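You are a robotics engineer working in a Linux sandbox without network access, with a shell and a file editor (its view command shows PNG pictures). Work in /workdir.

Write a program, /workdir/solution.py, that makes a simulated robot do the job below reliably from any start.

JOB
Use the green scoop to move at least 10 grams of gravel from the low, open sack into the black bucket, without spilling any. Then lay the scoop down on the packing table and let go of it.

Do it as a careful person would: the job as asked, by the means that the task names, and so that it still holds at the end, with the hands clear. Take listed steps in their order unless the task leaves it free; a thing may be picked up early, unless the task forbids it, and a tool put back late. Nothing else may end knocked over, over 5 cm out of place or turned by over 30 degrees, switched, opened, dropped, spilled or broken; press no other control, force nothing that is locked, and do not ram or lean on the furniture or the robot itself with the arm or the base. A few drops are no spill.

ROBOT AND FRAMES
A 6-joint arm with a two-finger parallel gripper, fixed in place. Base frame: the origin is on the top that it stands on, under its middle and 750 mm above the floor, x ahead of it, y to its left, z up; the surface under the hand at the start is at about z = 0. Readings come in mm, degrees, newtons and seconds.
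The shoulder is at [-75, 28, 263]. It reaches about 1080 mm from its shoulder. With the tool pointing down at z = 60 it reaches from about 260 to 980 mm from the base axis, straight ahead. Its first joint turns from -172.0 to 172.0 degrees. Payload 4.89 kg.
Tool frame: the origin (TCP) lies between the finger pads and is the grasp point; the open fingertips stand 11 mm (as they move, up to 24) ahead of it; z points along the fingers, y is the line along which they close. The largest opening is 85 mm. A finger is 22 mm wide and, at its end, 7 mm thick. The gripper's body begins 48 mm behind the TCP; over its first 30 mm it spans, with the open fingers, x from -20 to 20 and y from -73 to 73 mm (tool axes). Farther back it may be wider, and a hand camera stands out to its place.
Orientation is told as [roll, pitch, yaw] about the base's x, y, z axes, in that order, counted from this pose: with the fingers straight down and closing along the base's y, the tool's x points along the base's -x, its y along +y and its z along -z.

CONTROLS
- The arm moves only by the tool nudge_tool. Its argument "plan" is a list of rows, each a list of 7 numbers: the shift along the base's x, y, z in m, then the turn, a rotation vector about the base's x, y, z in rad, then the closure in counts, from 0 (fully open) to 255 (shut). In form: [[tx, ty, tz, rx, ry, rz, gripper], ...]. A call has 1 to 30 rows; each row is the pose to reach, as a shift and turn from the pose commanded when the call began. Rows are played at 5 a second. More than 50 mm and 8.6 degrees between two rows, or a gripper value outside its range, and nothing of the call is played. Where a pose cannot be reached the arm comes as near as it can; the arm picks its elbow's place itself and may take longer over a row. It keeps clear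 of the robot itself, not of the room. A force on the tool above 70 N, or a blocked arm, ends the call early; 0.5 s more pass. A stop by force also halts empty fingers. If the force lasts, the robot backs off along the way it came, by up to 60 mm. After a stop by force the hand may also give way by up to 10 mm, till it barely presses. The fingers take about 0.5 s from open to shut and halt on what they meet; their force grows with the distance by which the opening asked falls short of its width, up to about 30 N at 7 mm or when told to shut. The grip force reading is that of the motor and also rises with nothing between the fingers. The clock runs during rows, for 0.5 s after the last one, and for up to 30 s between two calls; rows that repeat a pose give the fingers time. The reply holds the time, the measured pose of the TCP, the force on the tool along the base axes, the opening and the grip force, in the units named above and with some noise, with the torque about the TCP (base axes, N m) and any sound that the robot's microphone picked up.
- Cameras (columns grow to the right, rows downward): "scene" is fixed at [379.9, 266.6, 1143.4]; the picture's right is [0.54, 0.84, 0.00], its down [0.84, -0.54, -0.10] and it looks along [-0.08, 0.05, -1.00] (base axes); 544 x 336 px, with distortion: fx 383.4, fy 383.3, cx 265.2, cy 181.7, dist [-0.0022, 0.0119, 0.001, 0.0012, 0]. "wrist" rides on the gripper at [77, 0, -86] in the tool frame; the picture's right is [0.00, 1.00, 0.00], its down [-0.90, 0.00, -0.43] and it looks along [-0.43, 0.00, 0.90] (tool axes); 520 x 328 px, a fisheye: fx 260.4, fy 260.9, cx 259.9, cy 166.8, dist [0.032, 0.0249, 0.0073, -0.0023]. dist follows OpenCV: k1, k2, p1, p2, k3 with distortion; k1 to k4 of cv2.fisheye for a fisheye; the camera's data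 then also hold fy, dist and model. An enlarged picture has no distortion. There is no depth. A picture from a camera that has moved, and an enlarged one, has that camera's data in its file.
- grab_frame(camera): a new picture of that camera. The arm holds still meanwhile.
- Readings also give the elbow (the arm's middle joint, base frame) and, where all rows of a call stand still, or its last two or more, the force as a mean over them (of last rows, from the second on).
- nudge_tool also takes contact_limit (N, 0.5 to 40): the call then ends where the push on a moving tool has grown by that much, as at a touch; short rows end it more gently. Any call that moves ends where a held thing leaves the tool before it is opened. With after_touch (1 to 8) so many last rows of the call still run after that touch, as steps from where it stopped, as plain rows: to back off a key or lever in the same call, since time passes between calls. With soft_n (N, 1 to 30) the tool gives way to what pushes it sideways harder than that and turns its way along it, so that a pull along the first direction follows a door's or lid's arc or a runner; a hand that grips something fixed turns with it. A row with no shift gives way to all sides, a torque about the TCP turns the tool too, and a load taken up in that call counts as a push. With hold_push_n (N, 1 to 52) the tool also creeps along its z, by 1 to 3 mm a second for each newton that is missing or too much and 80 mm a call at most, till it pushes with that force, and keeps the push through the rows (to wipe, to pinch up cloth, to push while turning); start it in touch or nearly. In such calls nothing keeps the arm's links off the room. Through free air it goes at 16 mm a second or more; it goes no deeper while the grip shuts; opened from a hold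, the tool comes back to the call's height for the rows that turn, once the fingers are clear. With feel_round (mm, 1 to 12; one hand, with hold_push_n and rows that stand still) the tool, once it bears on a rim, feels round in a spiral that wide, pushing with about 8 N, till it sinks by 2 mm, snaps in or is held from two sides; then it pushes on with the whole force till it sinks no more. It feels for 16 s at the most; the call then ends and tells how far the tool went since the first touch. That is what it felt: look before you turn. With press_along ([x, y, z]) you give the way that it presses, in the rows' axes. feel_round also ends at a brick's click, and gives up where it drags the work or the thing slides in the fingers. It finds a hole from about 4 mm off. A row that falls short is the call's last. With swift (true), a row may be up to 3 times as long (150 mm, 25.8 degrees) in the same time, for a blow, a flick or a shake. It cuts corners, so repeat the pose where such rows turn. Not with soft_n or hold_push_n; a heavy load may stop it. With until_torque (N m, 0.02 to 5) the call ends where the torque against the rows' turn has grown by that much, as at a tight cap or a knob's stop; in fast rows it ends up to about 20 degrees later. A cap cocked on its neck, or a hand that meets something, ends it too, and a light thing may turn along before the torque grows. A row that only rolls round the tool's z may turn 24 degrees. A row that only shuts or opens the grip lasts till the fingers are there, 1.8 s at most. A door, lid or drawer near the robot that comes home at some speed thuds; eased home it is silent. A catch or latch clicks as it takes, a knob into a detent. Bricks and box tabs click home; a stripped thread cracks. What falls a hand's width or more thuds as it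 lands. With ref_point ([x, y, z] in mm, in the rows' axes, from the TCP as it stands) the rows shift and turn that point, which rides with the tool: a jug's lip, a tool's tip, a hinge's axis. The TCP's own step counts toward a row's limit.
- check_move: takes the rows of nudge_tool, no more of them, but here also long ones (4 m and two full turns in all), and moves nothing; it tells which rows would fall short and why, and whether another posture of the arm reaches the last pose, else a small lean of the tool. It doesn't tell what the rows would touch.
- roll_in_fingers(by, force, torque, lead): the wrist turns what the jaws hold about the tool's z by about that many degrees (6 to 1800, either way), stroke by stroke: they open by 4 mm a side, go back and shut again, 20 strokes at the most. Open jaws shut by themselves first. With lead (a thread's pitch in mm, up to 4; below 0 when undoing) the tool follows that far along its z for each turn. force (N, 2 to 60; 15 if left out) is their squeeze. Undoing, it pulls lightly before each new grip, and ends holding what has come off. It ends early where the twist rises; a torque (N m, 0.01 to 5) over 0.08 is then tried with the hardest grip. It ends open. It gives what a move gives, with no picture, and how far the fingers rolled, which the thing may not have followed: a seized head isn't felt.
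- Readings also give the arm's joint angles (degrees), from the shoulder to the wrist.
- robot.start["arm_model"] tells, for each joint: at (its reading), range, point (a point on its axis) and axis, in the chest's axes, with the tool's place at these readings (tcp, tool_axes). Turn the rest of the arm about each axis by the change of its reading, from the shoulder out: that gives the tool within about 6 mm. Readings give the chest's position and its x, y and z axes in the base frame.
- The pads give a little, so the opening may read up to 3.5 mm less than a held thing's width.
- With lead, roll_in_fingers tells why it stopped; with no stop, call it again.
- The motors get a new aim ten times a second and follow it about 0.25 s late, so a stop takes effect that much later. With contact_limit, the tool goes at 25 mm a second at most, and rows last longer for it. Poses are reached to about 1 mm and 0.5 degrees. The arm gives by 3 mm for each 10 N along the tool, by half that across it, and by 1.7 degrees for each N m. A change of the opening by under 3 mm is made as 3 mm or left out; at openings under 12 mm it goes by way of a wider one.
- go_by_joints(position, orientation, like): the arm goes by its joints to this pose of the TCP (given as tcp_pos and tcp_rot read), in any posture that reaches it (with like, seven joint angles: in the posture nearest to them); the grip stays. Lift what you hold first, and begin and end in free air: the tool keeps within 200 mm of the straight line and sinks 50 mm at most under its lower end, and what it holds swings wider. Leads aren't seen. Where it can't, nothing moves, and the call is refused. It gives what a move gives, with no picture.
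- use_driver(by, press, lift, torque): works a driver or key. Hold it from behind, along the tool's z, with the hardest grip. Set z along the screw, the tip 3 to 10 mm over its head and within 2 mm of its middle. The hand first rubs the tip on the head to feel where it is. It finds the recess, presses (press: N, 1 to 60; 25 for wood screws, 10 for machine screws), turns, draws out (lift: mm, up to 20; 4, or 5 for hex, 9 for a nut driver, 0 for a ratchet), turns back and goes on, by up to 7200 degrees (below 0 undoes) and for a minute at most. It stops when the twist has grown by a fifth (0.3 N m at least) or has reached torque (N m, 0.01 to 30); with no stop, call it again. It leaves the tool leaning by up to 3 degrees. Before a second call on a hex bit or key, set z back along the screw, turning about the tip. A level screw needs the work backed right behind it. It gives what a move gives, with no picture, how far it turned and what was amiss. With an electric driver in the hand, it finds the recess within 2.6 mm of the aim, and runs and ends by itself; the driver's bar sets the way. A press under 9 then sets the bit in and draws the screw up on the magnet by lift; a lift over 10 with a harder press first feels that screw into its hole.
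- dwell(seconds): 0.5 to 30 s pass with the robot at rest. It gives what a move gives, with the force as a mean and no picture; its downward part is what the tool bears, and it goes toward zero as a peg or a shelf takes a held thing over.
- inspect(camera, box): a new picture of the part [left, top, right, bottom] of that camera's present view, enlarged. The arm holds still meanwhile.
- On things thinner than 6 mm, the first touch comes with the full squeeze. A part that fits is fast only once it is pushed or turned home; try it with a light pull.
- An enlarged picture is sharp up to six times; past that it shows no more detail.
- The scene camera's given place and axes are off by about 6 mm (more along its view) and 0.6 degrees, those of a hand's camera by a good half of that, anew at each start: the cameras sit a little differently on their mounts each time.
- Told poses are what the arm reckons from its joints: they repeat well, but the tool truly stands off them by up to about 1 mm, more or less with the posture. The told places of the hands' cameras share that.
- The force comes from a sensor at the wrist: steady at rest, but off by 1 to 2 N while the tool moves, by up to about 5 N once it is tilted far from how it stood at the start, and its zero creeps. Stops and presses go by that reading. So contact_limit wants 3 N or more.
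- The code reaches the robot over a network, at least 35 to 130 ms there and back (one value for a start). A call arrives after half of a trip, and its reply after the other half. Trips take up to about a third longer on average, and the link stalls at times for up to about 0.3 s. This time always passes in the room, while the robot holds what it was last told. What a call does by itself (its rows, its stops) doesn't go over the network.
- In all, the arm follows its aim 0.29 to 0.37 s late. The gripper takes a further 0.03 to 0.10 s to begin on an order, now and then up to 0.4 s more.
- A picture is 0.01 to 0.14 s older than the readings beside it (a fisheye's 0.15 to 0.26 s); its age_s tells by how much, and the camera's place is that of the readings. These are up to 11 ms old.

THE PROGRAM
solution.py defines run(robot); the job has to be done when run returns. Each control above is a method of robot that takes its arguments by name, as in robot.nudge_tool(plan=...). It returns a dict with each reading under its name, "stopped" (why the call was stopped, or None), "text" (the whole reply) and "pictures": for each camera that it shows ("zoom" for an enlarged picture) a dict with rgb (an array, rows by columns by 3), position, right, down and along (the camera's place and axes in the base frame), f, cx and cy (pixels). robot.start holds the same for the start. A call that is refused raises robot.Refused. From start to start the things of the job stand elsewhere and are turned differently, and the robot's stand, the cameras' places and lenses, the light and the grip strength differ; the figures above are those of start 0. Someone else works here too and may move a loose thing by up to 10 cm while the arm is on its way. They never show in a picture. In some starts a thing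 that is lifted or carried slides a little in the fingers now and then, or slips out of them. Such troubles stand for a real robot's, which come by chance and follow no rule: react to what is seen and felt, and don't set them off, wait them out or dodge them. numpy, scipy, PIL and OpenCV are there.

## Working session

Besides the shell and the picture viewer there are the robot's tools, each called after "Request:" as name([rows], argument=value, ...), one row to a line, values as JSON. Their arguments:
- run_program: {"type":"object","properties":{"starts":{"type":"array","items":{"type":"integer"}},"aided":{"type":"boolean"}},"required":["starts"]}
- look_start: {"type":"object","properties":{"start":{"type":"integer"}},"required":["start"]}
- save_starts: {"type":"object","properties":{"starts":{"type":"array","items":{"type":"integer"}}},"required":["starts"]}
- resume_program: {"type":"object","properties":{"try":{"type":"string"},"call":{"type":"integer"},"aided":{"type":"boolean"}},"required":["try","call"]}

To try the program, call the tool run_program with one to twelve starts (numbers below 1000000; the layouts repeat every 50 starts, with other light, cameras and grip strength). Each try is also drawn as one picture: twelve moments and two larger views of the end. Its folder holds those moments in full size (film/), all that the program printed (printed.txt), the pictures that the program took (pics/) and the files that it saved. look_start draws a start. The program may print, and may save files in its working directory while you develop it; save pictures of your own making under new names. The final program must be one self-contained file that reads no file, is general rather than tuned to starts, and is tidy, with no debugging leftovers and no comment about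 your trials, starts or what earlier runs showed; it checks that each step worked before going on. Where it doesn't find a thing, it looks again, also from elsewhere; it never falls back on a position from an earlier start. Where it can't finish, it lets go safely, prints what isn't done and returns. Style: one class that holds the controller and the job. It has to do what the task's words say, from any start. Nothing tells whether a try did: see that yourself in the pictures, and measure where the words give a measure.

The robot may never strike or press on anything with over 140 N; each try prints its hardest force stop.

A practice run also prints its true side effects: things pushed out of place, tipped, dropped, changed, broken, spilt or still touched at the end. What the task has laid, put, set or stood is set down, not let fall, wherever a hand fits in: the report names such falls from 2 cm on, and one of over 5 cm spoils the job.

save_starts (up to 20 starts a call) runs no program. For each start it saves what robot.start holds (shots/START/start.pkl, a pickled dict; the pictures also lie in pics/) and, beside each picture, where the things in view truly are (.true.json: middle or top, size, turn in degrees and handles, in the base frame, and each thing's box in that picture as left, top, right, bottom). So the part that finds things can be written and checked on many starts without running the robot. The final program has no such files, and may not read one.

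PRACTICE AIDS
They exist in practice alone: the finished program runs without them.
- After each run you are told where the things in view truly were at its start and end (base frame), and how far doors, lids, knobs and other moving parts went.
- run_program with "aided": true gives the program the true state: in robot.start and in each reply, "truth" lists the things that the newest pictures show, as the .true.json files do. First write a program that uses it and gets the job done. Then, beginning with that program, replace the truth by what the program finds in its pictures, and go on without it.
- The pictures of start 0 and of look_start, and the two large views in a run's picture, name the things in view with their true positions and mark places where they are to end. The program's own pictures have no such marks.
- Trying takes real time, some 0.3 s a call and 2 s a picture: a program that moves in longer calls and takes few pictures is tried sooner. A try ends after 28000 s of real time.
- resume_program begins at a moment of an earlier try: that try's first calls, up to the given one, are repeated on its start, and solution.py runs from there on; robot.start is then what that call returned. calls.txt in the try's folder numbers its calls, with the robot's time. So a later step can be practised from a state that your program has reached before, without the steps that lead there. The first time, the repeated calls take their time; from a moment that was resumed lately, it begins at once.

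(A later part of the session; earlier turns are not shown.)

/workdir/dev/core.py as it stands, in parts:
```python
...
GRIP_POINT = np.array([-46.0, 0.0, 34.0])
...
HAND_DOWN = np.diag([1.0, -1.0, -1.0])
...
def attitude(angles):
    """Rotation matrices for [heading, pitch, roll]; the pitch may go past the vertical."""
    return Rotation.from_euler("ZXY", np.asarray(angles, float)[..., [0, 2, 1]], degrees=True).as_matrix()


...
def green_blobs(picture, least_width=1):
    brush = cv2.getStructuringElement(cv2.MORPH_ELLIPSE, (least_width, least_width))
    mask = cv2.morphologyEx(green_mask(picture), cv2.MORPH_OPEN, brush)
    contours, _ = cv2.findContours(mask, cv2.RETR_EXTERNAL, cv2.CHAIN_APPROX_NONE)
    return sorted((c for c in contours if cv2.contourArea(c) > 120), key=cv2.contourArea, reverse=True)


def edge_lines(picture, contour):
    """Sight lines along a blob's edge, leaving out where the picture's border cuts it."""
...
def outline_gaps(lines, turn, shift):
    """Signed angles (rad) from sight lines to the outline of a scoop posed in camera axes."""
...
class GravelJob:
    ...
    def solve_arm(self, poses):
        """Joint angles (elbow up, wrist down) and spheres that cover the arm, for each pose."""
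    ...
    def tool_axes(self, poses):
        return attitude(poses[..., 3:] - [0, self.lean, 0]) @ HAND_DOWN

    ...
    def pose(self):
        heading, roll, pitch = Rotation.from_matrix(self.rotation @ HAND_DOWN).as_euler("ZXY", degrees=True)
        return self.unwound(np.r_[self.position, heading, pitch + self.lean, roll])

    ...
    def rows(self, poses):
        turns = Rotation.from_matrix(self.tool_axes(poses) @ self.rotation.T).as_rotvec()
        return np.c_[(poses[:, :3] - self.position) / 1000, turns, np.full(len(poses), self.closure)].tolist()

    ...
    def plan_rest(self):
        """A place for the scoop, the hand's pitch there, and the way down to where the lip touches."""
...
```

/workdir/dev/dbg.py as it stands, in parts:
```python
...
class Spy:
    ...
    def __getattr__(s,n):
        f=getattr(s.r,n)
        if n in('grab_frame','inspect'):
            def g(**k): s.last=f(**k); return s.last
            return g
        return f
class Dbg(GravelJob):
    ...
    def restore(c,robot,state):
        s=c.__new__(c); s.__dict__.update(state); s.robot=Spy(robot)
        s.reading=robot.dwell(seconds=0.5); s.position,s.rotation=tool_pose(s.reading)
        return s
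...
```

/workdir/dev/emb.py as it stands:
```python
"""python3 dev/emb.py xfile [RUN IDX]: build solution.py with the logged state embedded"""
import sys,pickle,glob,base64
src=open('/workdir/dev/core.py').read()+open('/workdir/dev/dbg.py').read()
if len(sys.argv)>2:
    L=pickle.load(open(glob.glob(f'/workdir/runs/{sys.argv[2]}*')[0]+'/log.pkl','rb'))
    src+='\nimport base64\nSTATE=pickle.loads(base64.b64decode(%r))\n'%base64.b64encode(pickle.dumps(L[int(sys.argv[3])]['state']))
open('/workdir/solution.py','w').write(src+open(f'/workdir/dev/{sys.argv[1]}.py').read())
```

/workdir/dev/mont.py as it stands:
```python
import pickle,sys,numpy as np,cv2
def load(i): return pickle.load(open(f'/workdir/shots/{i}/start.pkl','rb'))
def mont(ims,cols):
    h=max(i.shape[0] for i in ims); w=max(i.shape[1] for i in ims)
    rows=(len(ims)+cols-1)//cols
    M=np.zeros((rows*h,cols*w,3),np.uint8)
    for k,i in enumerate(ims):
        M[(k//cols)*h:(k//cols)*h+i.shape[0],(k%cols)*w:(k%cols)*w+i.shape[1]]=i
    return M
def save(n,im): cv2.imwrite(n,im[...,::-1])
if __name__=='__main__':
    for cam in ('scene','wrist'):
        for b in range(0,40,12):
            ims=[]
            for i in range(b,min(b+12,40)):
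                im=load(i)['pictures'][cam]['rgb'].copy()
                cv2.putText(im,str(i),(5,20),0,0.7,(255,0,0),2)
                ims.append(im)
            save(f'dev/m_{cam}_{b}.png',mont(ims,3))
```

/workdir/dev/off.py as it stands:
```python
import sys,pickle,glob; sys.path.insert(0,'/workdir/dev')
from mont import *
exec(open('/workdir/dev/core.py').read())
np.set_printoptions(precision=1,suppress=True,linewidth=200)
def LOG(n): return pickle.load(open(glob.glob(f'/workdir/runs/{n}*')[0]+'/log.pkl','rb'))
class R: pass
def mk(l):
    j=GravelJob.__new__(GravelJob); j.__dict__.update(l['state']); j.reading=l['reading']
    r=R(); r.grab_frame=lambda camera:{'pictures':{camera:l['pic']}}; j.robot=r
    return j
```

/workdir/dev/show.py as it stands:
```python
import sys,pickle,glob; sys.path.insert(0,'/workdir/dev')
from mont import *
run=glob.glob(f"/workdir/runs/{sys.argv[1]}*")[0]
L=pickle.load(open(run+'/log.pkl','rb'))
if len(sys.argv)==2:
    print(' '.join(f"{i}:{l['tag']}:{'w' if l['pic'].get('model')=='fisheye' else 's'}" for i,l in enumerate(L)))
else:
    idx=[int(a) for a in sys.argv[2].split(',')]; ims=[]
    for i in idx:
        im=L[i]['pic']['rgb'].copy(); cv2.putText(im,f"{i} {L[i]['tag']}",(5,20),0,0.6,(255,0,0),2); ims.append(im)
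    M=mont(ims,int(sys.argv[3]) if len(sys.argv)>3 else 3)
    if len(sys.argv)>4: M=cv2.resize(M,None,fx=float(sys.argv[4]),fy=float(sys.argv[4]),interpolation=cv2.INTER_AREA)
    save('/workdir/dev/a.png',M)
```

Request:
run_program(starts=[3,0], aided=true)

```text
start 3: the program ran to its end; ended at 127 s after 73 calls; force stops 0; side effects: none; picture: runs/013_start3/film.png
truly, at the start (base frame, mm): plastic scoop middle [59.0, 570.0, 21.0], turned -91.0 degrees; open gravel sack middle [566.0, 464.0, 68.0], turned -90.0 degrees; bucket middle [300.0, 310.0, 105.0], turned -90.0 degrees; packing table top top [294.0, -17.0, 0.0], turned -90.0 degrees; bucket handle middle [194.0, 310.0, 184.0], turned to 93.0 degrees (shut 93.0, open -93.0); right near flap middle [320.0, 786.0, 200.0], turned to 0.1 degrees (shut 90.0, open 0.0); right lower flap middle [366.0, 787.0, 197.0], turned to 0.0 degrees (shut 90.0, open 0.0)
truly, at the end (base frame, mm): plastic scoop middle [62.0, 567.0, 21.0], turned -91.0 degrees; open gravel sack middle [566.0, 464.0, 68.0], turned -90.0 degrees; bucket middle [300.0, 310.0, 105.0], turned -90.0 degrees; packing table top top [294.0, -17.0, 0.0], turned -90.0 degrees; right near flap middle [320.0, 786.0, 200.0], turned to 0.1 degrees (shut 90.0, open 0.0); bucket handle middle [194.0, 310.0, 184.0], turned to 93.0 degrees (shut 93.0, open -93.0); twisted tape scrap middle [165.0, 768.0, 3.0], turned -112.0 degrees; right lower flap middle [366.0, 787.0, 197.0], turned to 0.0 degrees (shut 90.0, open 0.0); box near wall middle [319.0, 858.0, 200.0], turned to -0.0 degrees (shut 0.0, open 90.0); tape roll middle [337.0, 694.0, 46.0], turned to -0.0 degrees (shut 0.0, open 360.0); tape dispenser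 middle [319.0, 691.0, 27.0], turned -79.0 degrees; top flat box middle [365.0, 858.0, 197.0], turned -89.0 degrees; left near flap middle [318.0, 930.0, 200.0], turned to 0.1 degrees (shut 90.0, open 0.0); flat cardboard box middle [423.0, 855.0, 192.0], turned -91.0 degrees; flat cardboard box middle [420.0, 858.0, 186.0], turned -89.0 degrees; flat cardboard box middle [415.0, 854.0, 167.0], turned -90.0 degrees
truly, parts that move: bucket handle turns from 93 (shut) to -93 (open) degrees: 93 at the start, 93 to 93 on the way, 93 at the end; right near flap turns from 90 (shut) to 0 (open) degrees: 0.1 at the start, 0.1 to 0.1 on the way, 0.1 at the end; right lower flap turns from 90 (shut) to 0 (open) degrees: 0 at the start, 0 to 0 on the way, 0 at the end; right upper flap turns from 90 (shut) to 0 (open) degrees: 0.4 at the start, 0.4 to 0.4 on the way, 0.4 at the end; right far flap turns from 90 (shut) to 0 (open) degrees: 0 at the start, 0 to 0 on the way, 0 at the end; box near wall turns from 0 (shut) to 90 (open) degrees: -0 at the start, -0 to -0 on the way, -0 at the end; tape roll turns from 0 (shut) to 360 (open) degrees: -0 at the start, -0 to -0 on the way, -0 at the end; left near flap turns from 90 (shut) to 0 (open) degrees: 0.1 at the start, 0.1 to 0.1 on the way, 0.1 at the end
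fill_scoop 69.2 () True load 64.9 delivered 0.0 lean 53.4 scoop [ 61.1 569.6 269.4]  | check_bucket 98.1 (np.float64(100.96446642663763),) None load 0.0 delivered 96.0 lean 53.4 scoop [ 61.1 5

start 0: the program ran to its end; ended at 116 s after 101 calls; force stops 0; side effects: scoop is still touched; picture: runs/013_start0/film.png
truly, at the start (base frame, mm): plastic scoop middle [116.0, 569.0, 21.0], turned -4.0 degrees; open gravel sack middle [566.0, 464.0, 68.0], turned -90.0 degrees; bucket middle [206.0, 353.0, 105.0], turned -28.0 degrees; packing table top top [294.0, -17.0, 0.0], turned -90.0 degrees; bucket handle middle [156.0, 260.0, 184.0], turned to 93.0 degrees (shut 93.0, open -93.0); right near flap middle [320.0, 786.0, 200.0], turned to 0.1 degrees (shut 90.0, open 0.0)
truly, at the end (base frame, mm): plastic scoop middle [173.0, 273.0, 348.0], turned 159.0 degrees; open gravel sack middle [566.0, 464.0, 68.0], turned -90.0 degrees; bucket middle [206.0, 353.0, 105.0], turned -28.0 degrees; bucket handle middle [155.0, 260.0, 184.0], turned to 93.0 degrees (shut 93.0, open -93.0); polythene bag middle [404.0, 86.0, 32.0]; polythene bag middle [410.0, 86.0, 35.0]; polythene bag middle [406.0, 90.0, 28.0]; polythene bag pack middle [407.0, 90.0, 20.0], turned -91.0 degrees
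truly, parts that move: bucket handle turns from 93 (shut) to -93 (open) degrees: 93 at the start, 93 to 93 on the way, 93 at the end; right near flap turns from 90 (shut) to 0 (open) degrees: 0.1 at the start, 0.1 to 0.1 on the way, 0.1 at the end; right upper flap turns from 90 (shut) to 0 (open) degrees: 0.4 at the start, 0.4 to 0.4 on the way, 0.4 at the end; right far flap turns from 90 (shut) to 0 (open) degrees: 0 at the start, 0 to 0 on the way, 0 at the end; right lower flap turns from 90 (shut) to 0 (open) degrees: 0 at the start, 0 to 0 on the way, 0 at the end; box near wall turns from 0 (shut) to 90 (open) degrees: -0 at the start, -0 to -0 on the way, -0 at the end; tape roll turns from 0 (shut) to 360 (open) degrees: -0 at the start, -0 to -0 on the way, -0 at the end; left near flap turns from 90 (shut) to 0 (open) degrees: 0.1 at the start, 0.1 to 0.1 on the way, 0.1 at the end
Trouble: there is no free place for the scoop.
Trouble: there is no free place for the scoop.
Trouble: there is no free place for the scoop.
Trouble: there is no free place for the scoop.
Not done: the scoop was not seen lying on the table.
fill_scoop 79.0 () True load 65.2 delivered 0.0 lean 44.4 scoop [116.9 568.4  -4. ]  | check_bucket 113.7 (np.float64(138.5106351064544),) None load 0.0 delivered 99.0 lean 56.8 scoop [116.9 5
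```

View /workdir/runs/013_start3/film.png

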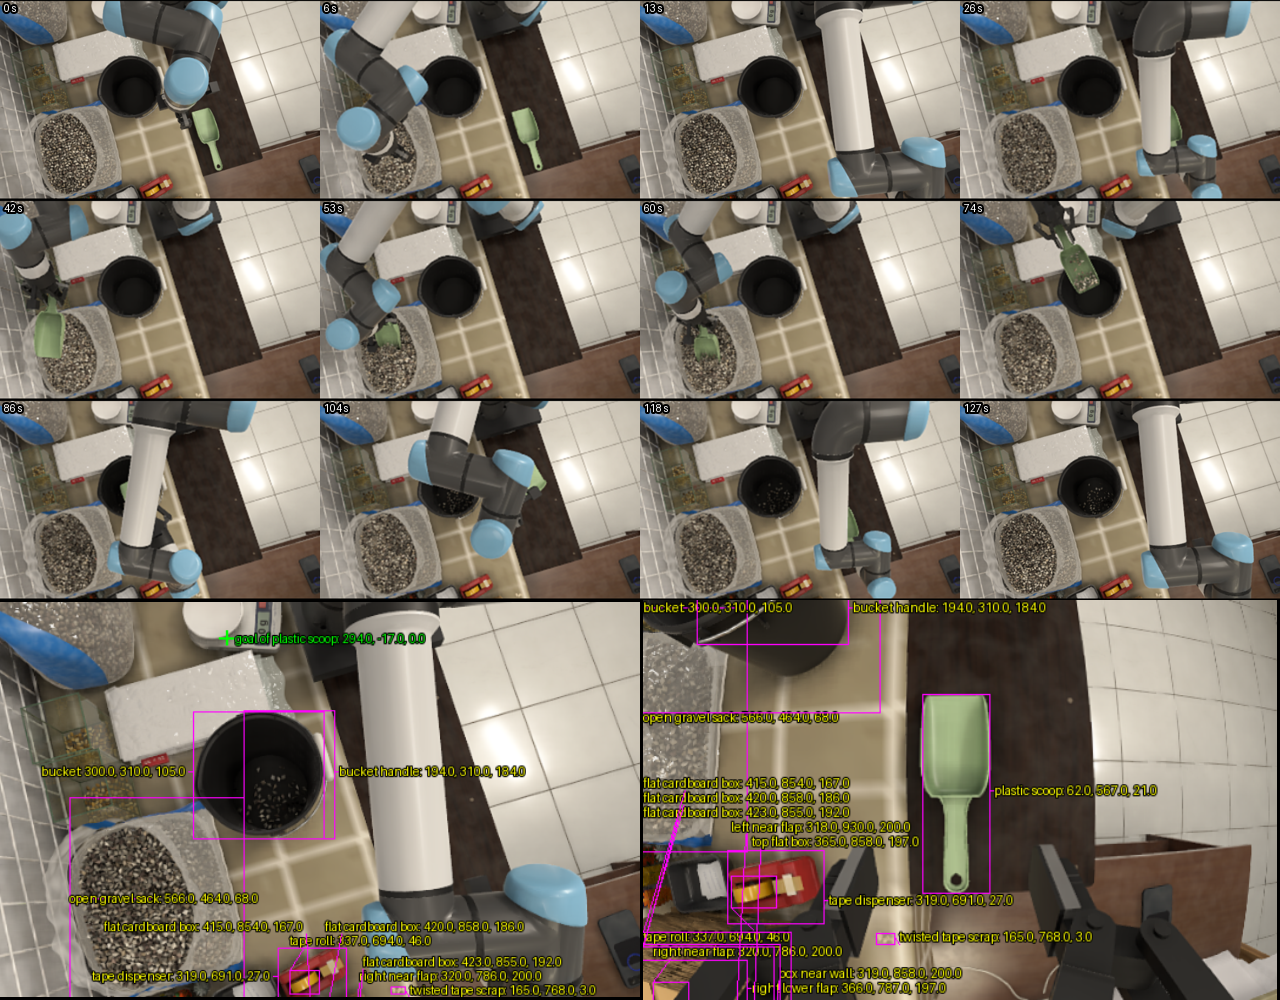

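```bash
cd /workdir; awk '/DONE take_scoop/{f=1} f' runs/013_start3/trace.txt | cut -c1-175 | sed 's/^  play/p/' | head -70; tail -30 runs/013_start0/calls.txt | cut -c1-200 | head -12
```

```text
DONE take_scoop 29.4 () None load 0.0 delivered 0.0 lean 25.0 scoop [ 61.1 569.6 269.4] 
p fill_scoop 34.3 [226.1, 543.5, 319.7] [0.0, 25.0, -9.3] [-0.3, -0.4, 0.5] [0.04, -0.13, -0.04] 35.3 33.0 clr 129
p fill_scoop 39.0 [392.1, 470.5, 330.1] [-0.1, 25.1, -109.1] [0.3, 1.0, 0.1] [-0.16, 0.07, -0.03] 35.3 32.2 clr 118
track 13 fill_scoop [-46.   0.  34.] 25.0 q 0.89 slid 1.2 lip [448.1 633.1 298. ] pitch 0.0 c [407.  514.  317.5] ([409.0, 514.0, 316.0], 69.0, 1)
gravel 13 True [4781.0, 1.0, 0.091]
bucket 13 False 0.06 [304. 306. 208.]
p fill_scoop 41.9 [529.4, 312.2, 323.3] [-0.1, 25.1, -109.1] [0.3, 0.9, 0.8] [-0.19, 0.09, -0.02] 35.3 32.7 clr 43
p dig 45.5 [518.9, 279.8, 323.7] [0.1, -15.0, -109.1] [0.7, 0.3, -0.2] [-0.06, 0.1, -0.01] 35.3 33.2 clr 40
track 14 dig [-47.    0.   37.3] 22.2 q 0.76 slid 5.8 lip [556.6 390.  190.9] pitch 37.2 c [527.7 306.3 282.6] ([529.0, 305.0, 283.0], 68.0, 39)
p dig 47.5 [516.8, 274.9, 270.8] [0.1, -15.0, -109.1] [0.0, -0.6, -0.1] [0.07, 0.01, 0.01] 35.3 33.0 clr 42
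p dig 52.9 [541.6, 345.9, 215.4] [0.1, -15.1, -109.1] [-2.5, -6.6, 7.3] [0.04, 0.06, 0.02] 35.3 32.7 clr 16
p dig 57.0 [545.4, 360.1, 213.0] [0.0, 18.9, -109.1] [-0.7, -2.5, 0.0] [-0.48, 0.24, 0.02] 35.3 33.1 clr 23
track 15 dig [-43.2   0.   29.1] 53.4 q 0.75 slid 86.7 lip [587.7 480.3  97. ] pitch 33.6 c [557.  391.3 183. ] ([557.0, 392.0, 181.0], 71.0, 32)
p dig 59.7 [554.8, 383.1, 203.6] [0.0, 18.6, -109.1] [-1.8, -8.0, 4.8] [-0.45, 0.28, 0.02] 35.3 32.3 clr 15
track 16 dig [-43.2   0.   29.1] 53.4 q 0.74 slid 3.2 lip [595.6 503.1  85.5] pitch 34.0 c [565.1 414.7 172.1] ([566.0, 414.0, 172.0], 71.0, 33)
p dig 62.4 [550.9, 375.4, 230.0] [-0.1, 27.4, -109.1] [0.7, 0.6, -1.0] [-0.24, 0.17, 0.0] 35.3 32.8 clr 21
track 17 dig [-43.2   0.   29.1] 53.4 q 0.75 slid 0.9 lip [597.2 507.9 131.5] pitch 26.0 c [563.1 408.9 204.3] ([564.0, 411.0, 203.0], 71.0, 24)
p dig 65.5 [543.9, 354.7, 259.5] [0.0, 35.3, -109.1] [0.9, 1.1, -0.6] [-0.3, 0.19, 0.0] 35.3 32.7 clr 31
track 18 dig [-43.2   0.   29.1] 53.4 q 0.77 slid 1.4 lip [594.  498.4 181.5] pitch 18.0 c [556.8 390.8 239. ] ([558.0, 393.0, 238.0], 71.0, 16)
DONE dig 65.5 (np.float64(70.96446642663763), 46) None load 0.0 delivered 0.0 lean 53.4 scoop [ 61.1 569.6 269.4] 
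p fill_scoop 69.2 [530.1, 315.2, 318.2] [0.0, 53.4, -108.9] [1.6, 0.9, -0.6] [-0.26, 0.25, 0.12] 35.3 32.5 clr 50
track 19 fill_scoop [-43.2   0.   29.1] 53.4 q 0.75 slid 1.7 lip [585.8 474.8 291.5] pitch 0.0 c [544.7 355.7 311. ] ([546.0, 358.0, 311.0], 71.0, 2)
DONE fill_scoop 69.2 () True load 64.9 delivered 0.0 lean 53.4 scoop [ 61.1 569.6 269.4] 
p hover_over_bucket 73.9 [330.8, 169.0, 316.9] [-0.1, 53.2, -79.3] [1.0, 0.7, 0.0] [-0.33, 0.05, 0.08] 35.3 32.9 clr 91
track 20 hover_over_bucket [-43.2   0.   29.1] 53.4 q 0.74 slid 0.6 lip [298.3 335.5 290. ] pitch 0.0 c [322.3 211.8 309.5] ([323.0, 214.0, 310.0], 101.0, 2)
p hover_over_bucket 77.0 [325.9, 191.8, 353.8] [0.3, 25.4, -78.9] [0.4, 0.2, -0.5] [-0.18, 0.04, 0.0] 35.6 32.7 clr 125
track 21 hover_over_bucket [-43.2   0.   29.1] 53.4 q 0.59 slid 2.0 lip [300.2 325.6 250. ] pitch 28.0 c [319.6 225.4 326.4] ([319.0, 228.0, 326.0], 101.0, 26)
bucket 21 True 0.38 [295. 312. 208.]
DONE hover_over_bucket 77.0 () (np.float64(100.96446642663763), 0) load 64.9 delivered 0.0 lean 53.4 scoop [ 61.1 569.6 269.4] 
p pour 80.5 [306.6, 252.2, 340.0] [0.0, -6.5, -78.8] [0.8, 0.1, -1.5] [-0.1, 0.09, -0.01] 35.3 32.4 clr 111
track 22 pour [-43.2   0.   29.1] 53.4 q 0.65 slid 1.7 lip [295. 312. 180.] pitch 60.0 c [303.8 266.7 298.9] ([304.0, 268.0, 297.0], 101.0, 58)
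p pour 85.6 [276.7, 406.0, 302.1] [-0.7, -74.3, -78.3] [2.3, -1.6, -2.5] [-0.23, 0.03, -0.25] 35.6 32.6 clr 60
p pour 88.5 [276.5, 405.6, 301.7] [0.3, -74.8, -79.3] [2.9, -0.8, -2.3] [-0.25, 0.06, -0.32] 35.6 32.4 clr 60
p pour 94.2 [321.5, 175.8, 317.3] [0.3, 53.3, -79.0] [1.1, 0.8, 0.9] [-0.19, 0.08, 0.1] 35.6 32.7 clr 91
track 23 pour [-43.2   0.   29.1] 53.4 q 0.93 slid 1.1 lip [289.3 341.5 290. ] pitch 0.0 c [313.3 217.8 309.5] ([313.0, 220.0, 310.0], 101.0, 2)
DONE pour 94.2 () 100.96446642663763 load 0.0 delivered 0.0 lean 53.4 scoop [ 61.1 569.6 269.4] 
p check_bucket 98.1 [244.3, 237.4, 380.1] [-37.8, 20.3, -93.9] [0.1, -0.3, 0.5] [0.01, -0.1, -0.06] 35.6 32.9 clr 131
DONE check_bucket 98.1 (np.float64(100.96446642663763),) None load 0.0 delivered 96.0 lean 53.4 scoop [ 61.1 569.6 269.4] 
track 26 lay_down [-43.2   0.   29.1] 53.4 q 0.95 slid 1.3 lip [159.8 359.6 294.5] pitch 28.4 c [222.5 268.3 357.7] ([222.0, 270.0, 357.0], 117.0, 43)
p lay_down 103.8 [139.5, 428.3, 386.1] [-16.6, 24.1, 9.8] [0.6, -1.0, -0.8] [0.12, 0.05, -0.06] 35.3 32.3 clr 173
p lay_down 109.1 [61.2, 573.0, 241.2] [0.3, 24.9, 89.3] [1.0, -0.4, -0.5] [0.04, 0.12, -0.03] 35.3 33.1 clr 191
p lay_down 111.3 [61.2, 573.4, 171.5] [0.3, 24.9, 89.3] [1.0, -0.6, -0.3] [0.08, 0.14, -0.03] 35.3 33.0 clr 189
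track 27 lay_down [-43.2   0.   29.1] 53.4 q 0.91 slid 0.6 lip [ 59.6 437.1  67. ] pitch 28.4 c [ 60.7 538.6 144.1] ([61.0, 536.0, 143.0], -91.0, 26)
p lay_down 117.5 [61.2, 601.9, 64.3] [0.3, 25.1, 89.4] [1.4, -0.4, 0.1] [-0.05, 0.13, -0.03] 35.3 33.1 clr 152
track 28 lay_down [-44.7   0.   31.9] 37.1 q 0.88 slid 46.6 lip [ 59.7 441.6  -1.2] pitch 12.1 c [ 61.  560.8  44.2] ([61.0, 559.0, 44.0], -91.0, 11)
p lay_down 120.8 [61.6, 615.1, 33.7] [0.2, 25.1, 89.3] [0.6, 0.7, 4.4] [-0.1, 0.02, 0.02] 35.3 33.3 clr 146
track 29 lay_down [-45.5   0.   33.9] 23.4 q 0.85 slid 39.6 lip [ 59.7 441.9   4.8] pitch -1.6 c [ 61.1 568.4  20.7] ([62.0, 568.0, 21.0], -91.0, 4)
p lay_down 123.2 [61.6, 615.1, 33.6] [0.2, 25.2, 89.3] [0.7, -0.8, -0.3] [0.06, 0.07, -0.01] 61.6 0.1 clr 146
p lay_down 126.5 [61.6, 614.6, 306.3] [0.2, 25.2, 89.3] [1.1, -0.2, -0.9] [-0.03, 0.15, -0.05] 61.6 0.0 clr 240
DONE lay_down 126.5 () None load 0.0 delivered 96.0 lean 0.0 scoop [ 66.  565.7 269.6] 
72 89.8 s grab_frame
73 94.3 s nudge_tool
74 94.4 s grab_frame
75 100.7 s nudge_tool
76 103.6 s nudge_tool
77 109.8 s nudge_tool
78 109.9 s grab_frame
79 113.7 s nudge_tool
80 113.8 s grab_frame
81 113.9 s inspect
82 114.0 s grab_frame
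83 114.2 s check_move
```

```bash
cd /workdir; python3 - <<'EOF'
d=open('dev/dbg.py').read()
d=d.replace('''        if n in('grab_frame','inspect'):''','''        if n=='check_move':
            def g(**k):
                r=f(**k); Dbg.lines.append('check '+r['text'][:400].replace('\\n',' ')); return r
            return g
        if n in('grab_frame','inspect'):''')
open('dev/dbg.py','w').write(d)
EOF
python3 dev/show.py 013_start0 | tr ' ' '\n' | tail -16 | tr '\n' ' '; tail -22 runs/013_start0/calls.txt | awk '{print $1,$4}' | tr '\n' ' '; awk '/DONE take_scoop/{f=1} f' runs/013_start0/trace.txt | grep -v "^  play" | cut -c1-175 | head -32; cat > dev/t11.py <<'EOF'
from off import *
L=LOG('013_start0'); j=mk(L[-1]); print(j.pose(),j.lean,j.reading['joint angles'])
def reach(p):
    p=np.array(p); print(np.c_[p,j.solve_arm(p)[0]][::2]); return True
j.reachable=reach
j.plan_rest()
EOF
cd dev; python3 t11.py; cd ..; python3 dev/show.py 013_start3 18,19,21,22,24,25 3
```

```text
14:dig:w 15:dig:w 16:dig:w 17:dig:w 18:dig:w 19:fill_scoop:w 20:hover_over_bucket:w 21:hover_over_bucket:w 22:pour:w 23:pour:w 24:check_bucket:w 25:check_bucket:s 26:lay_down:w 27:lay_down:w 28:lay_down:w 29:lay_down:w 80 grab_frame 81 inspect 82 grab_frame 83 check_move 84 check_move 85 check_move 86 check_move 87 grab_frame 88 check_move 89 check_move 90 check_move 91 check_move 92 grab_frame 93 check_move 94 check_move 95 check_move 96 check_move 97 grab_frame 98 check_move 99 check_move 100 check_move 101 check_move DONE take_scoop 32.4 () None load 0.0 delivered 0.0 lean -0.0 scoop [116.9 568.4  -4. ] 
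track 13 fill_scoop [-49.3   0.   35.5] 1.6 q 0.86 slid 6.9 lip [499.7 737.5 291.5] pitch 1.6 c [449.7 622.5 314.6] ([449.0, 622.0, 315.0], 67.0, 2)
gravel 13 True [3259.0, 1.0, 0.134]
bucket 13 False 0.01 [211. 357. 208.]
track 14 dig [-49.3   0.   35.5] 1.6 q 0.56 slid 4.5 lip [552.2 394.4 184. ] pitch 25.0 c [509.9 297.2 254.9] ([510.0, 298.0, 253.0], 67.0, 27)
track 15 dig [-49.2   0.   28.7] 44.5 q 0.71 slid 123.8 lip [606.2 518.6 116.4] pitch 12.5 c [558.8 409.7 162.8] ([558.0, 408.0, 165.0], 67.0, 13)
track 16 dig [-50.    0.   30.1] 39.3 q 0.68 slid 14.9 lip [606.1 518.5  91.7] pitch 28.8 c [565.9 425.8 169.4] ([565.0, 424.0, 175.0], 66.0, 29)
track 17 dig [-49.5   0.   28.9] 44.4 q 0.69 slid 14.8 lip [600.2 504.9 115.6] pitch 31.1 c [561.2 415.2 197.4] ([560.0, 414.0, 201.0], 66.0, 31)
track 18 dig [-49.5   0.   28.9] 44.4 q 0.72 slid 1.6 lip [600.  504.4 177. ] pitch 18.0 c [554.6 400.  234.5] ([553.0, 398.0, 238.0], 66.0, 18)
DONE dig 75.2 (np.float64(66.5106351064544), 46) None load 0.0 delivered 0.0 lean 44.4 scoop [116.9 568.4  -4. ] 
track 19 fill_scoop [-49.5   0.   28.9] 44.4 q 0.72 slid 2.5 lip [590.  481.5 287. ] pitch 0.0 c [539.8 365.9 306.5] ([538.0, 363.0, 309.0], 67.0, 0)
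DONE fill_scoop 79.0 () True load 65.2 delivered 0.0 lean 44.4 scoop [116.9 568.4  -4. ] 
track 20 hover_over_bucket [-53.5   0.   31. ] 51.2 q 0.73 slid 23.0 lip [189.1 376.4 267.1] pitch 6.8 c [281.1 295.  301.3] ([284.0, 294.0, 303.0], 138.0, 7)
track 21 hover_over_bucket [-54.1   0.   21.6] 72.6 q 0.35 slid 58.3 lip [228.  342.  210.3] pitch 49.4 c [278.3 297.5 318.7] ([274.0, 301.0, 329.0], 138.0, 28)
bucket 21 True 0.41 [211. 354. 208.]
DONE hover_over_bucket 89.7 () (np.float64(138.5106351064544), 12) load 65.2 delivered 0.0 lean 72.6 scoop [116.9 568.4  -4. ] 
track 22 pour [-55.6   0.   36.7] 56.8 q 0.62 slid 36.0 lip [186.2 375.9 194.3] pitch 44.2 c [243.8 325.  296.1] ([244.0, 325.0, 300.0], 139.0, 45)
track 23 pour [-55.6   0.   36.7] 56.8 q 0.93 slid 2.4 lip [188.5 373.9 290. ] pitch -0.0 c [282.9 290.4 309.5] ([285.0, 289.0, 311.0], 138.0, 1)
DONE pour 109.8 () 138.5106351064544 load 0.0 delivered 0.0 lean 56.8 scoop [116.9 568.4  -4. ] 
DONE check_bucket 113.7 (np.float64(138.5106351064544),) None load 0.0 delivered 99.0 lean 56.8 scoop [116.9 568.4  -4. ] 
track 26 lay_down [-55.6   0.   36.7] 56.8 q 0.91 slid 3.3 lip [ 66.3 299.9 277.5] pitch 31.8 c [170.4 271.4 345.4] ([173.0, 273.0, 348.0], 159.0, 46)
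Traceback (most recent call last):
  File "solution.py", line 1104, in g
    try: r=f(s,*a,**k)
           ~^^^^^^^^^^
  File "solution.py", line 994, in lay_down
    place, way = self.plan_rest()
                 ~~~~~~~~~~~~~~^^
  File "solution.py", line 989, in plan_rest
    raise RuntimeError("there is no free place for the scoop")
RuntimeError: there is no free place for the scoop

[215.9 263.5 380.  138.5  31.8  35. ] 56.77229741115574 [24.3, -7.6, 0.0, 106.2, 57.7, 80.0, 70.0]
[[ 215.9  263.5  380.   138.5   31.8   35.    24.3   -7.5  106.2   57.6   80.1   70.1]
 [ 208.6  303.7  387.8  167.5   33.8   30.3   39.6   -1.9   98.8   59.5   88.7   57.9]
 [ 201.3  344.   395.5  196.5   35.8   25.7   51.5    1.2   94.1   63.3   97.2   41.9]
 [ 194.   384.2  403.3  225.5   37.8   21.    60.2    2.    92.3   69.9  104.2   21.3]
 [ 186.7  424.5  411.   254.5   39.8   16.3   65.7    1.5   92.7   79.1  108.1   -3.9]
 [ 179.4  464.7  418.8  283.5   41.8   11.7   68.5    1.3   93.1   88.3  108.   -32.5]
 [ 172.1  505.   426.5  312.5   43.8    7.    69.4    2.7   91.4   94.3  104.7  -62.3]
 [ 164.8  545.2  434.3  341.5   45.8    2.3   70.     6.2   86.6   95.4  100.9  -91.5]
 [ 161.2  565.3  438.1   -4.    46.8    0.    70.5    8.6   83.1   94.4   99.6 -105.7]
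 [ 161.2  565.3  223.1   -4.    46.8    0.    70.5   17.2  105.6  125.5   99.6 -105.7]
 [ 161.2  565.3  163.1   -4.    46.8    0.    70.5   22.3  109.1  134.2   99.6 -105.7]]
```

View /workdir/dev/a.png

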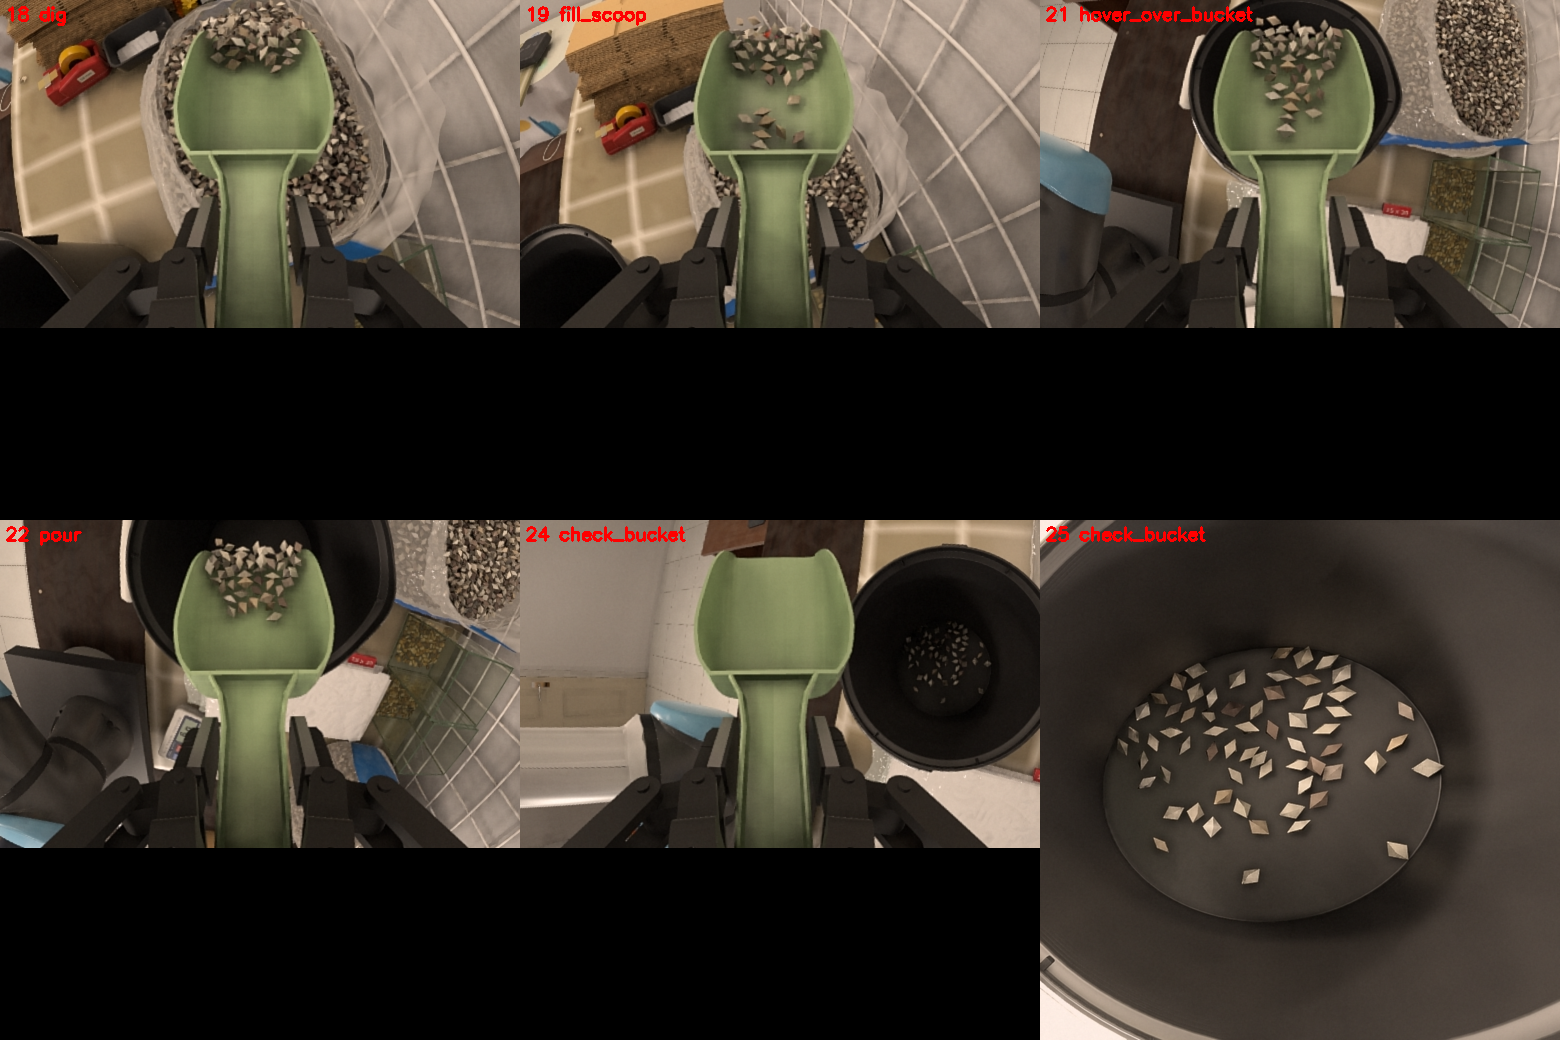

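```bash
cd /workdir; cat > dev/x4.py <<'EOF'
def run(robot):
    j=Dbg.restore(robot,STATE)
    try: j.plan_rest()
    except RuntimeError as e: print(e)
    for l in j.lines: print(l)
EOF
python3 dev/emb.py x4 013_start0 26
```

```text
(no output)
```

Request:
resume_program(try="013_start0", call=82)

```text
start 0: the program ran to its end; ended at 116 s after 5 calls; force stops 0; side effects: scoop is still touched; picture: runs/014_start0/film.png
truly, at the start (base frame, mm): plastic scoop middle [116.0, 569.0, 21.0], turned -4.0 degrees; open gravel sack middle [566.0, 464.0, 68.0], turned -90.0 degrees; bucket middle [206.0, 353.0, 105.0], turned -28.0 degrees; packing table top top [294.0, -17.0, 0.0], turned -90.0 degrees; bucket handle middle [156.0, 260.0, 184.0], turned to 93.0 degrees (shut 93.0, open -93.0); right near flap middle [320.0, 786.0, 200.0], turned to 0.1 degrees (shut 90.0, open 0.0)
truly, at the end (base frame, mm): plastic scoop middle [173.0, 273.0, 348.0], turned 159.0 degrees; open gravel sack middle [566.0, 464.0, 68.0], turned -90.0 degrees; bucket middle [206.0, 353.0, 105.0], turned -28.0 degrees; bucket handle middle [155.0, 260.0, 184.0], turned to 93.0 degrees (shut 93.0, open -93.0); polythene bag middle [404.0, 86.0, 32.0]; polythene bag middle [410.0, 86.0, 35.0]; polythene bag middle [406.0, 90.0, 28.0]; polythene bag pack middle [407.0, 90.0, 20.0], turned -91.0 degrees
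truly, parts that move: bucket handle turns from 93 (shut) to -93 (open) degrees: 93 at the start, 93 to 93 on the way, 93 at the end; right near flap turns from 90 (shut) to 0 (open) degrees: 0.1 at the start, 0.1 to 0.1 on the way, 0.1 at the end; right upper flap turns from 90 (shut) to 0 (open) degrees: 0.4 at the start, 0.4 to 0.4 on the way, 0.4 at the end; right far flap turns from 90 (shut) to 0 (open) degrees: 0 at the start, 0 to 0 on the way, 0 at the end; right lower flap turns from 90 (shut) to 0 (open) degrees: 0 at the start, 0 to 0 on the way, 0 at the end; box near wall turns from 0 (shut) to 90 (open) degrees: -0 at the start, -0 to -0 on the way, -0 at the end; tape roll turns from 0 (shut) to 360 (open) degrees: -0 at the start, -0 to -0 on the way, -0 at the end; left near flap turns from 90 (shut) to 0 (open) degrees: 0.1 at the start, 0.1 to 0.1 on the way, 0.1 at the end
there is no free place for the scoop
check would fall short: row 14, 15, 16, 17, 18, 19, 20, 21 (row 14: joint 6 at its end (1 is at the shoulder); short by 7.0 mm and 94.0 degrees; another posture of the arm reaches the last pose)
check would fall short: row 13, 14, 15, 16, 17, 18, 19, 20, 21 (row 13: joint 6 at its end (1 is at the shoulder); short by 7.0 mm and 100.0 degrees; another posture of the arm reaches the last pose)
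check would fall short: row 14, 15, 16, 17, 18, 19, 20, 21 (row 14: joint 6 at its end (1 is at the shoulder); short by 8.0 mm and 99.0 degrees; another posture of the arm reaches the last pose)
check would fall short: row 14, 15, 16, 17, 18, 19, 20, 21 (row 14: joint 6 at its end (1 is at the shoulder); short by 8.0 mm and 103.0 degrees; another posture of the arm reaches the last pose)
```

```bash
cd /workdir; python3 - <<'EOF'
s=open('dev/core.py').read()
def rep(a,b,n=1):
    global s
    assert s.count(a)==n,(a,s.count(a))
    s=s.replace(a,b)
rep('''        turns = Rotation.from_matrix(self.tool_axes(poses) @ self.rotation.T).as_rotvec()
''','''        """The plan for these poses; its turns go on counting past half a turn."""
        turns = Rotation.from_matrix(self.tool_axes(poses) @ self.rotation.T).as_rotvec()
        for before, turn in zip(turns, turns[1:]):
            if np.linalg.norm(turn - before) > np.pi:
                turn *= 1 - 2 * np.pi / np.linalg.norm(turn)
''')
open('dev/core.py','w').write(s)
EOF
cat > dev/t12.py <<'EOF'
from off import *
import time
def truth(l):
    for t in l['truth'] or []:
        if t['name']=='plastic scoop': return t
def fit2(j,picture,guess,scales):
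    blobs = green_blobs(picture, least_width=9)
    lines = edge_lines(picture, blobs[0])
    def gaps(fit):
        turn = j.camera_turn @ HAND_DOWN @ attitude(fit[3:])
        return picture["f"] * outline_gaps(lines, turn, -j.camera_turn @ j.camera_place - turn @ fit[:3])
    likely = np.r_[GRIP_POINT, 0, guess[4], 0]
    res=lambda fit: np.r_[gaps(fit), (fit - likely) / [20, 3, 10, 2, 20, 2]]
    for scale in scales: guess = least_squares(res, guess, loss="cauchy", f_scale=scale, max_nfev=20).x
    return guess,np.mean(np.abs(gaps(guess))<2)
L=LOG('013_start0'); ims=[]
for i in range(15,24):
    j=mk(L[i]); p=L[i]['pic']; t=time.time(); out=''
    for sc in ((12,3,1),(3,1)):
        f,q=fit2(j,p,j.held_fit,sc); out+=f' | {f-j.fit_bias} {q:.2f}'
    print(i,out,round(time.time()-t,2))
    if i in (16,20,21):
        im=p['rgb'].copy(); b=green_blobs(p,9); cv2.drawContours(im,b[:1],0,(255,0,0),1); ims.append(im)
save('/workdir/dev/a.png',mont(ims,3))
EOF
cd dev; python3 t12.py
```

```text
15  | [-49.2   0.5  28.7   1.6  44.5  -1.2] 0.71 | [-49.2   0.5  28.7   1.6  44.5  -1.2] 0.71 0.36
16  | [-50.    0.3  30.1   0.4  39.3  -0.4] 0.68 | [-50.    0.3  30.1   0.4  39.3  -0.4] 0.68 0.19
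17  | [-49.5   0.4  28.9   0.8  44.4  -0.6] 0.69 | [-49.5   0.4  28.9   0.8  44.4  -0.6] 0.69 0.21
18  | [-49.7   0.4  28.5   0.7  45.1  -0.4] 0.72 | [-49.7   0.4  28.5   0.7  45.1  -0.4] 0.72 0.24
19  | [-50.    0.2  29.1  -0.7  45.2   0.9] 0.72 | [-50.    0.2  29.1  -0.7  45.2   0.9] 0.72 0.16
20  | [-53.5   0.1  31.    0.3  51.2   0.1] 0.73 | [-53.5   0.1  31.    0.3  51.2   0.1] 0.73 0.17
21  | [-54.1  -8.8  21.6 -41.1  72.6  17.7] 0.35 | [-53.6   0.2  33.4   0.   49.7   0.3] 0.63 0.24
22  | [-55.6   0.2  36.7   0.6  56.8   0.1] 0.62 | [-59.3  -5.2  25.4 -41.   76.7  14.2] 0.38 0.23
23  | [-55.8  -0.   35.8  -0.2  57.8   0.3] 0.93 | [-55.8  -0.   35.8  -0.2  57.8   0.3] 0.93 0.12
```

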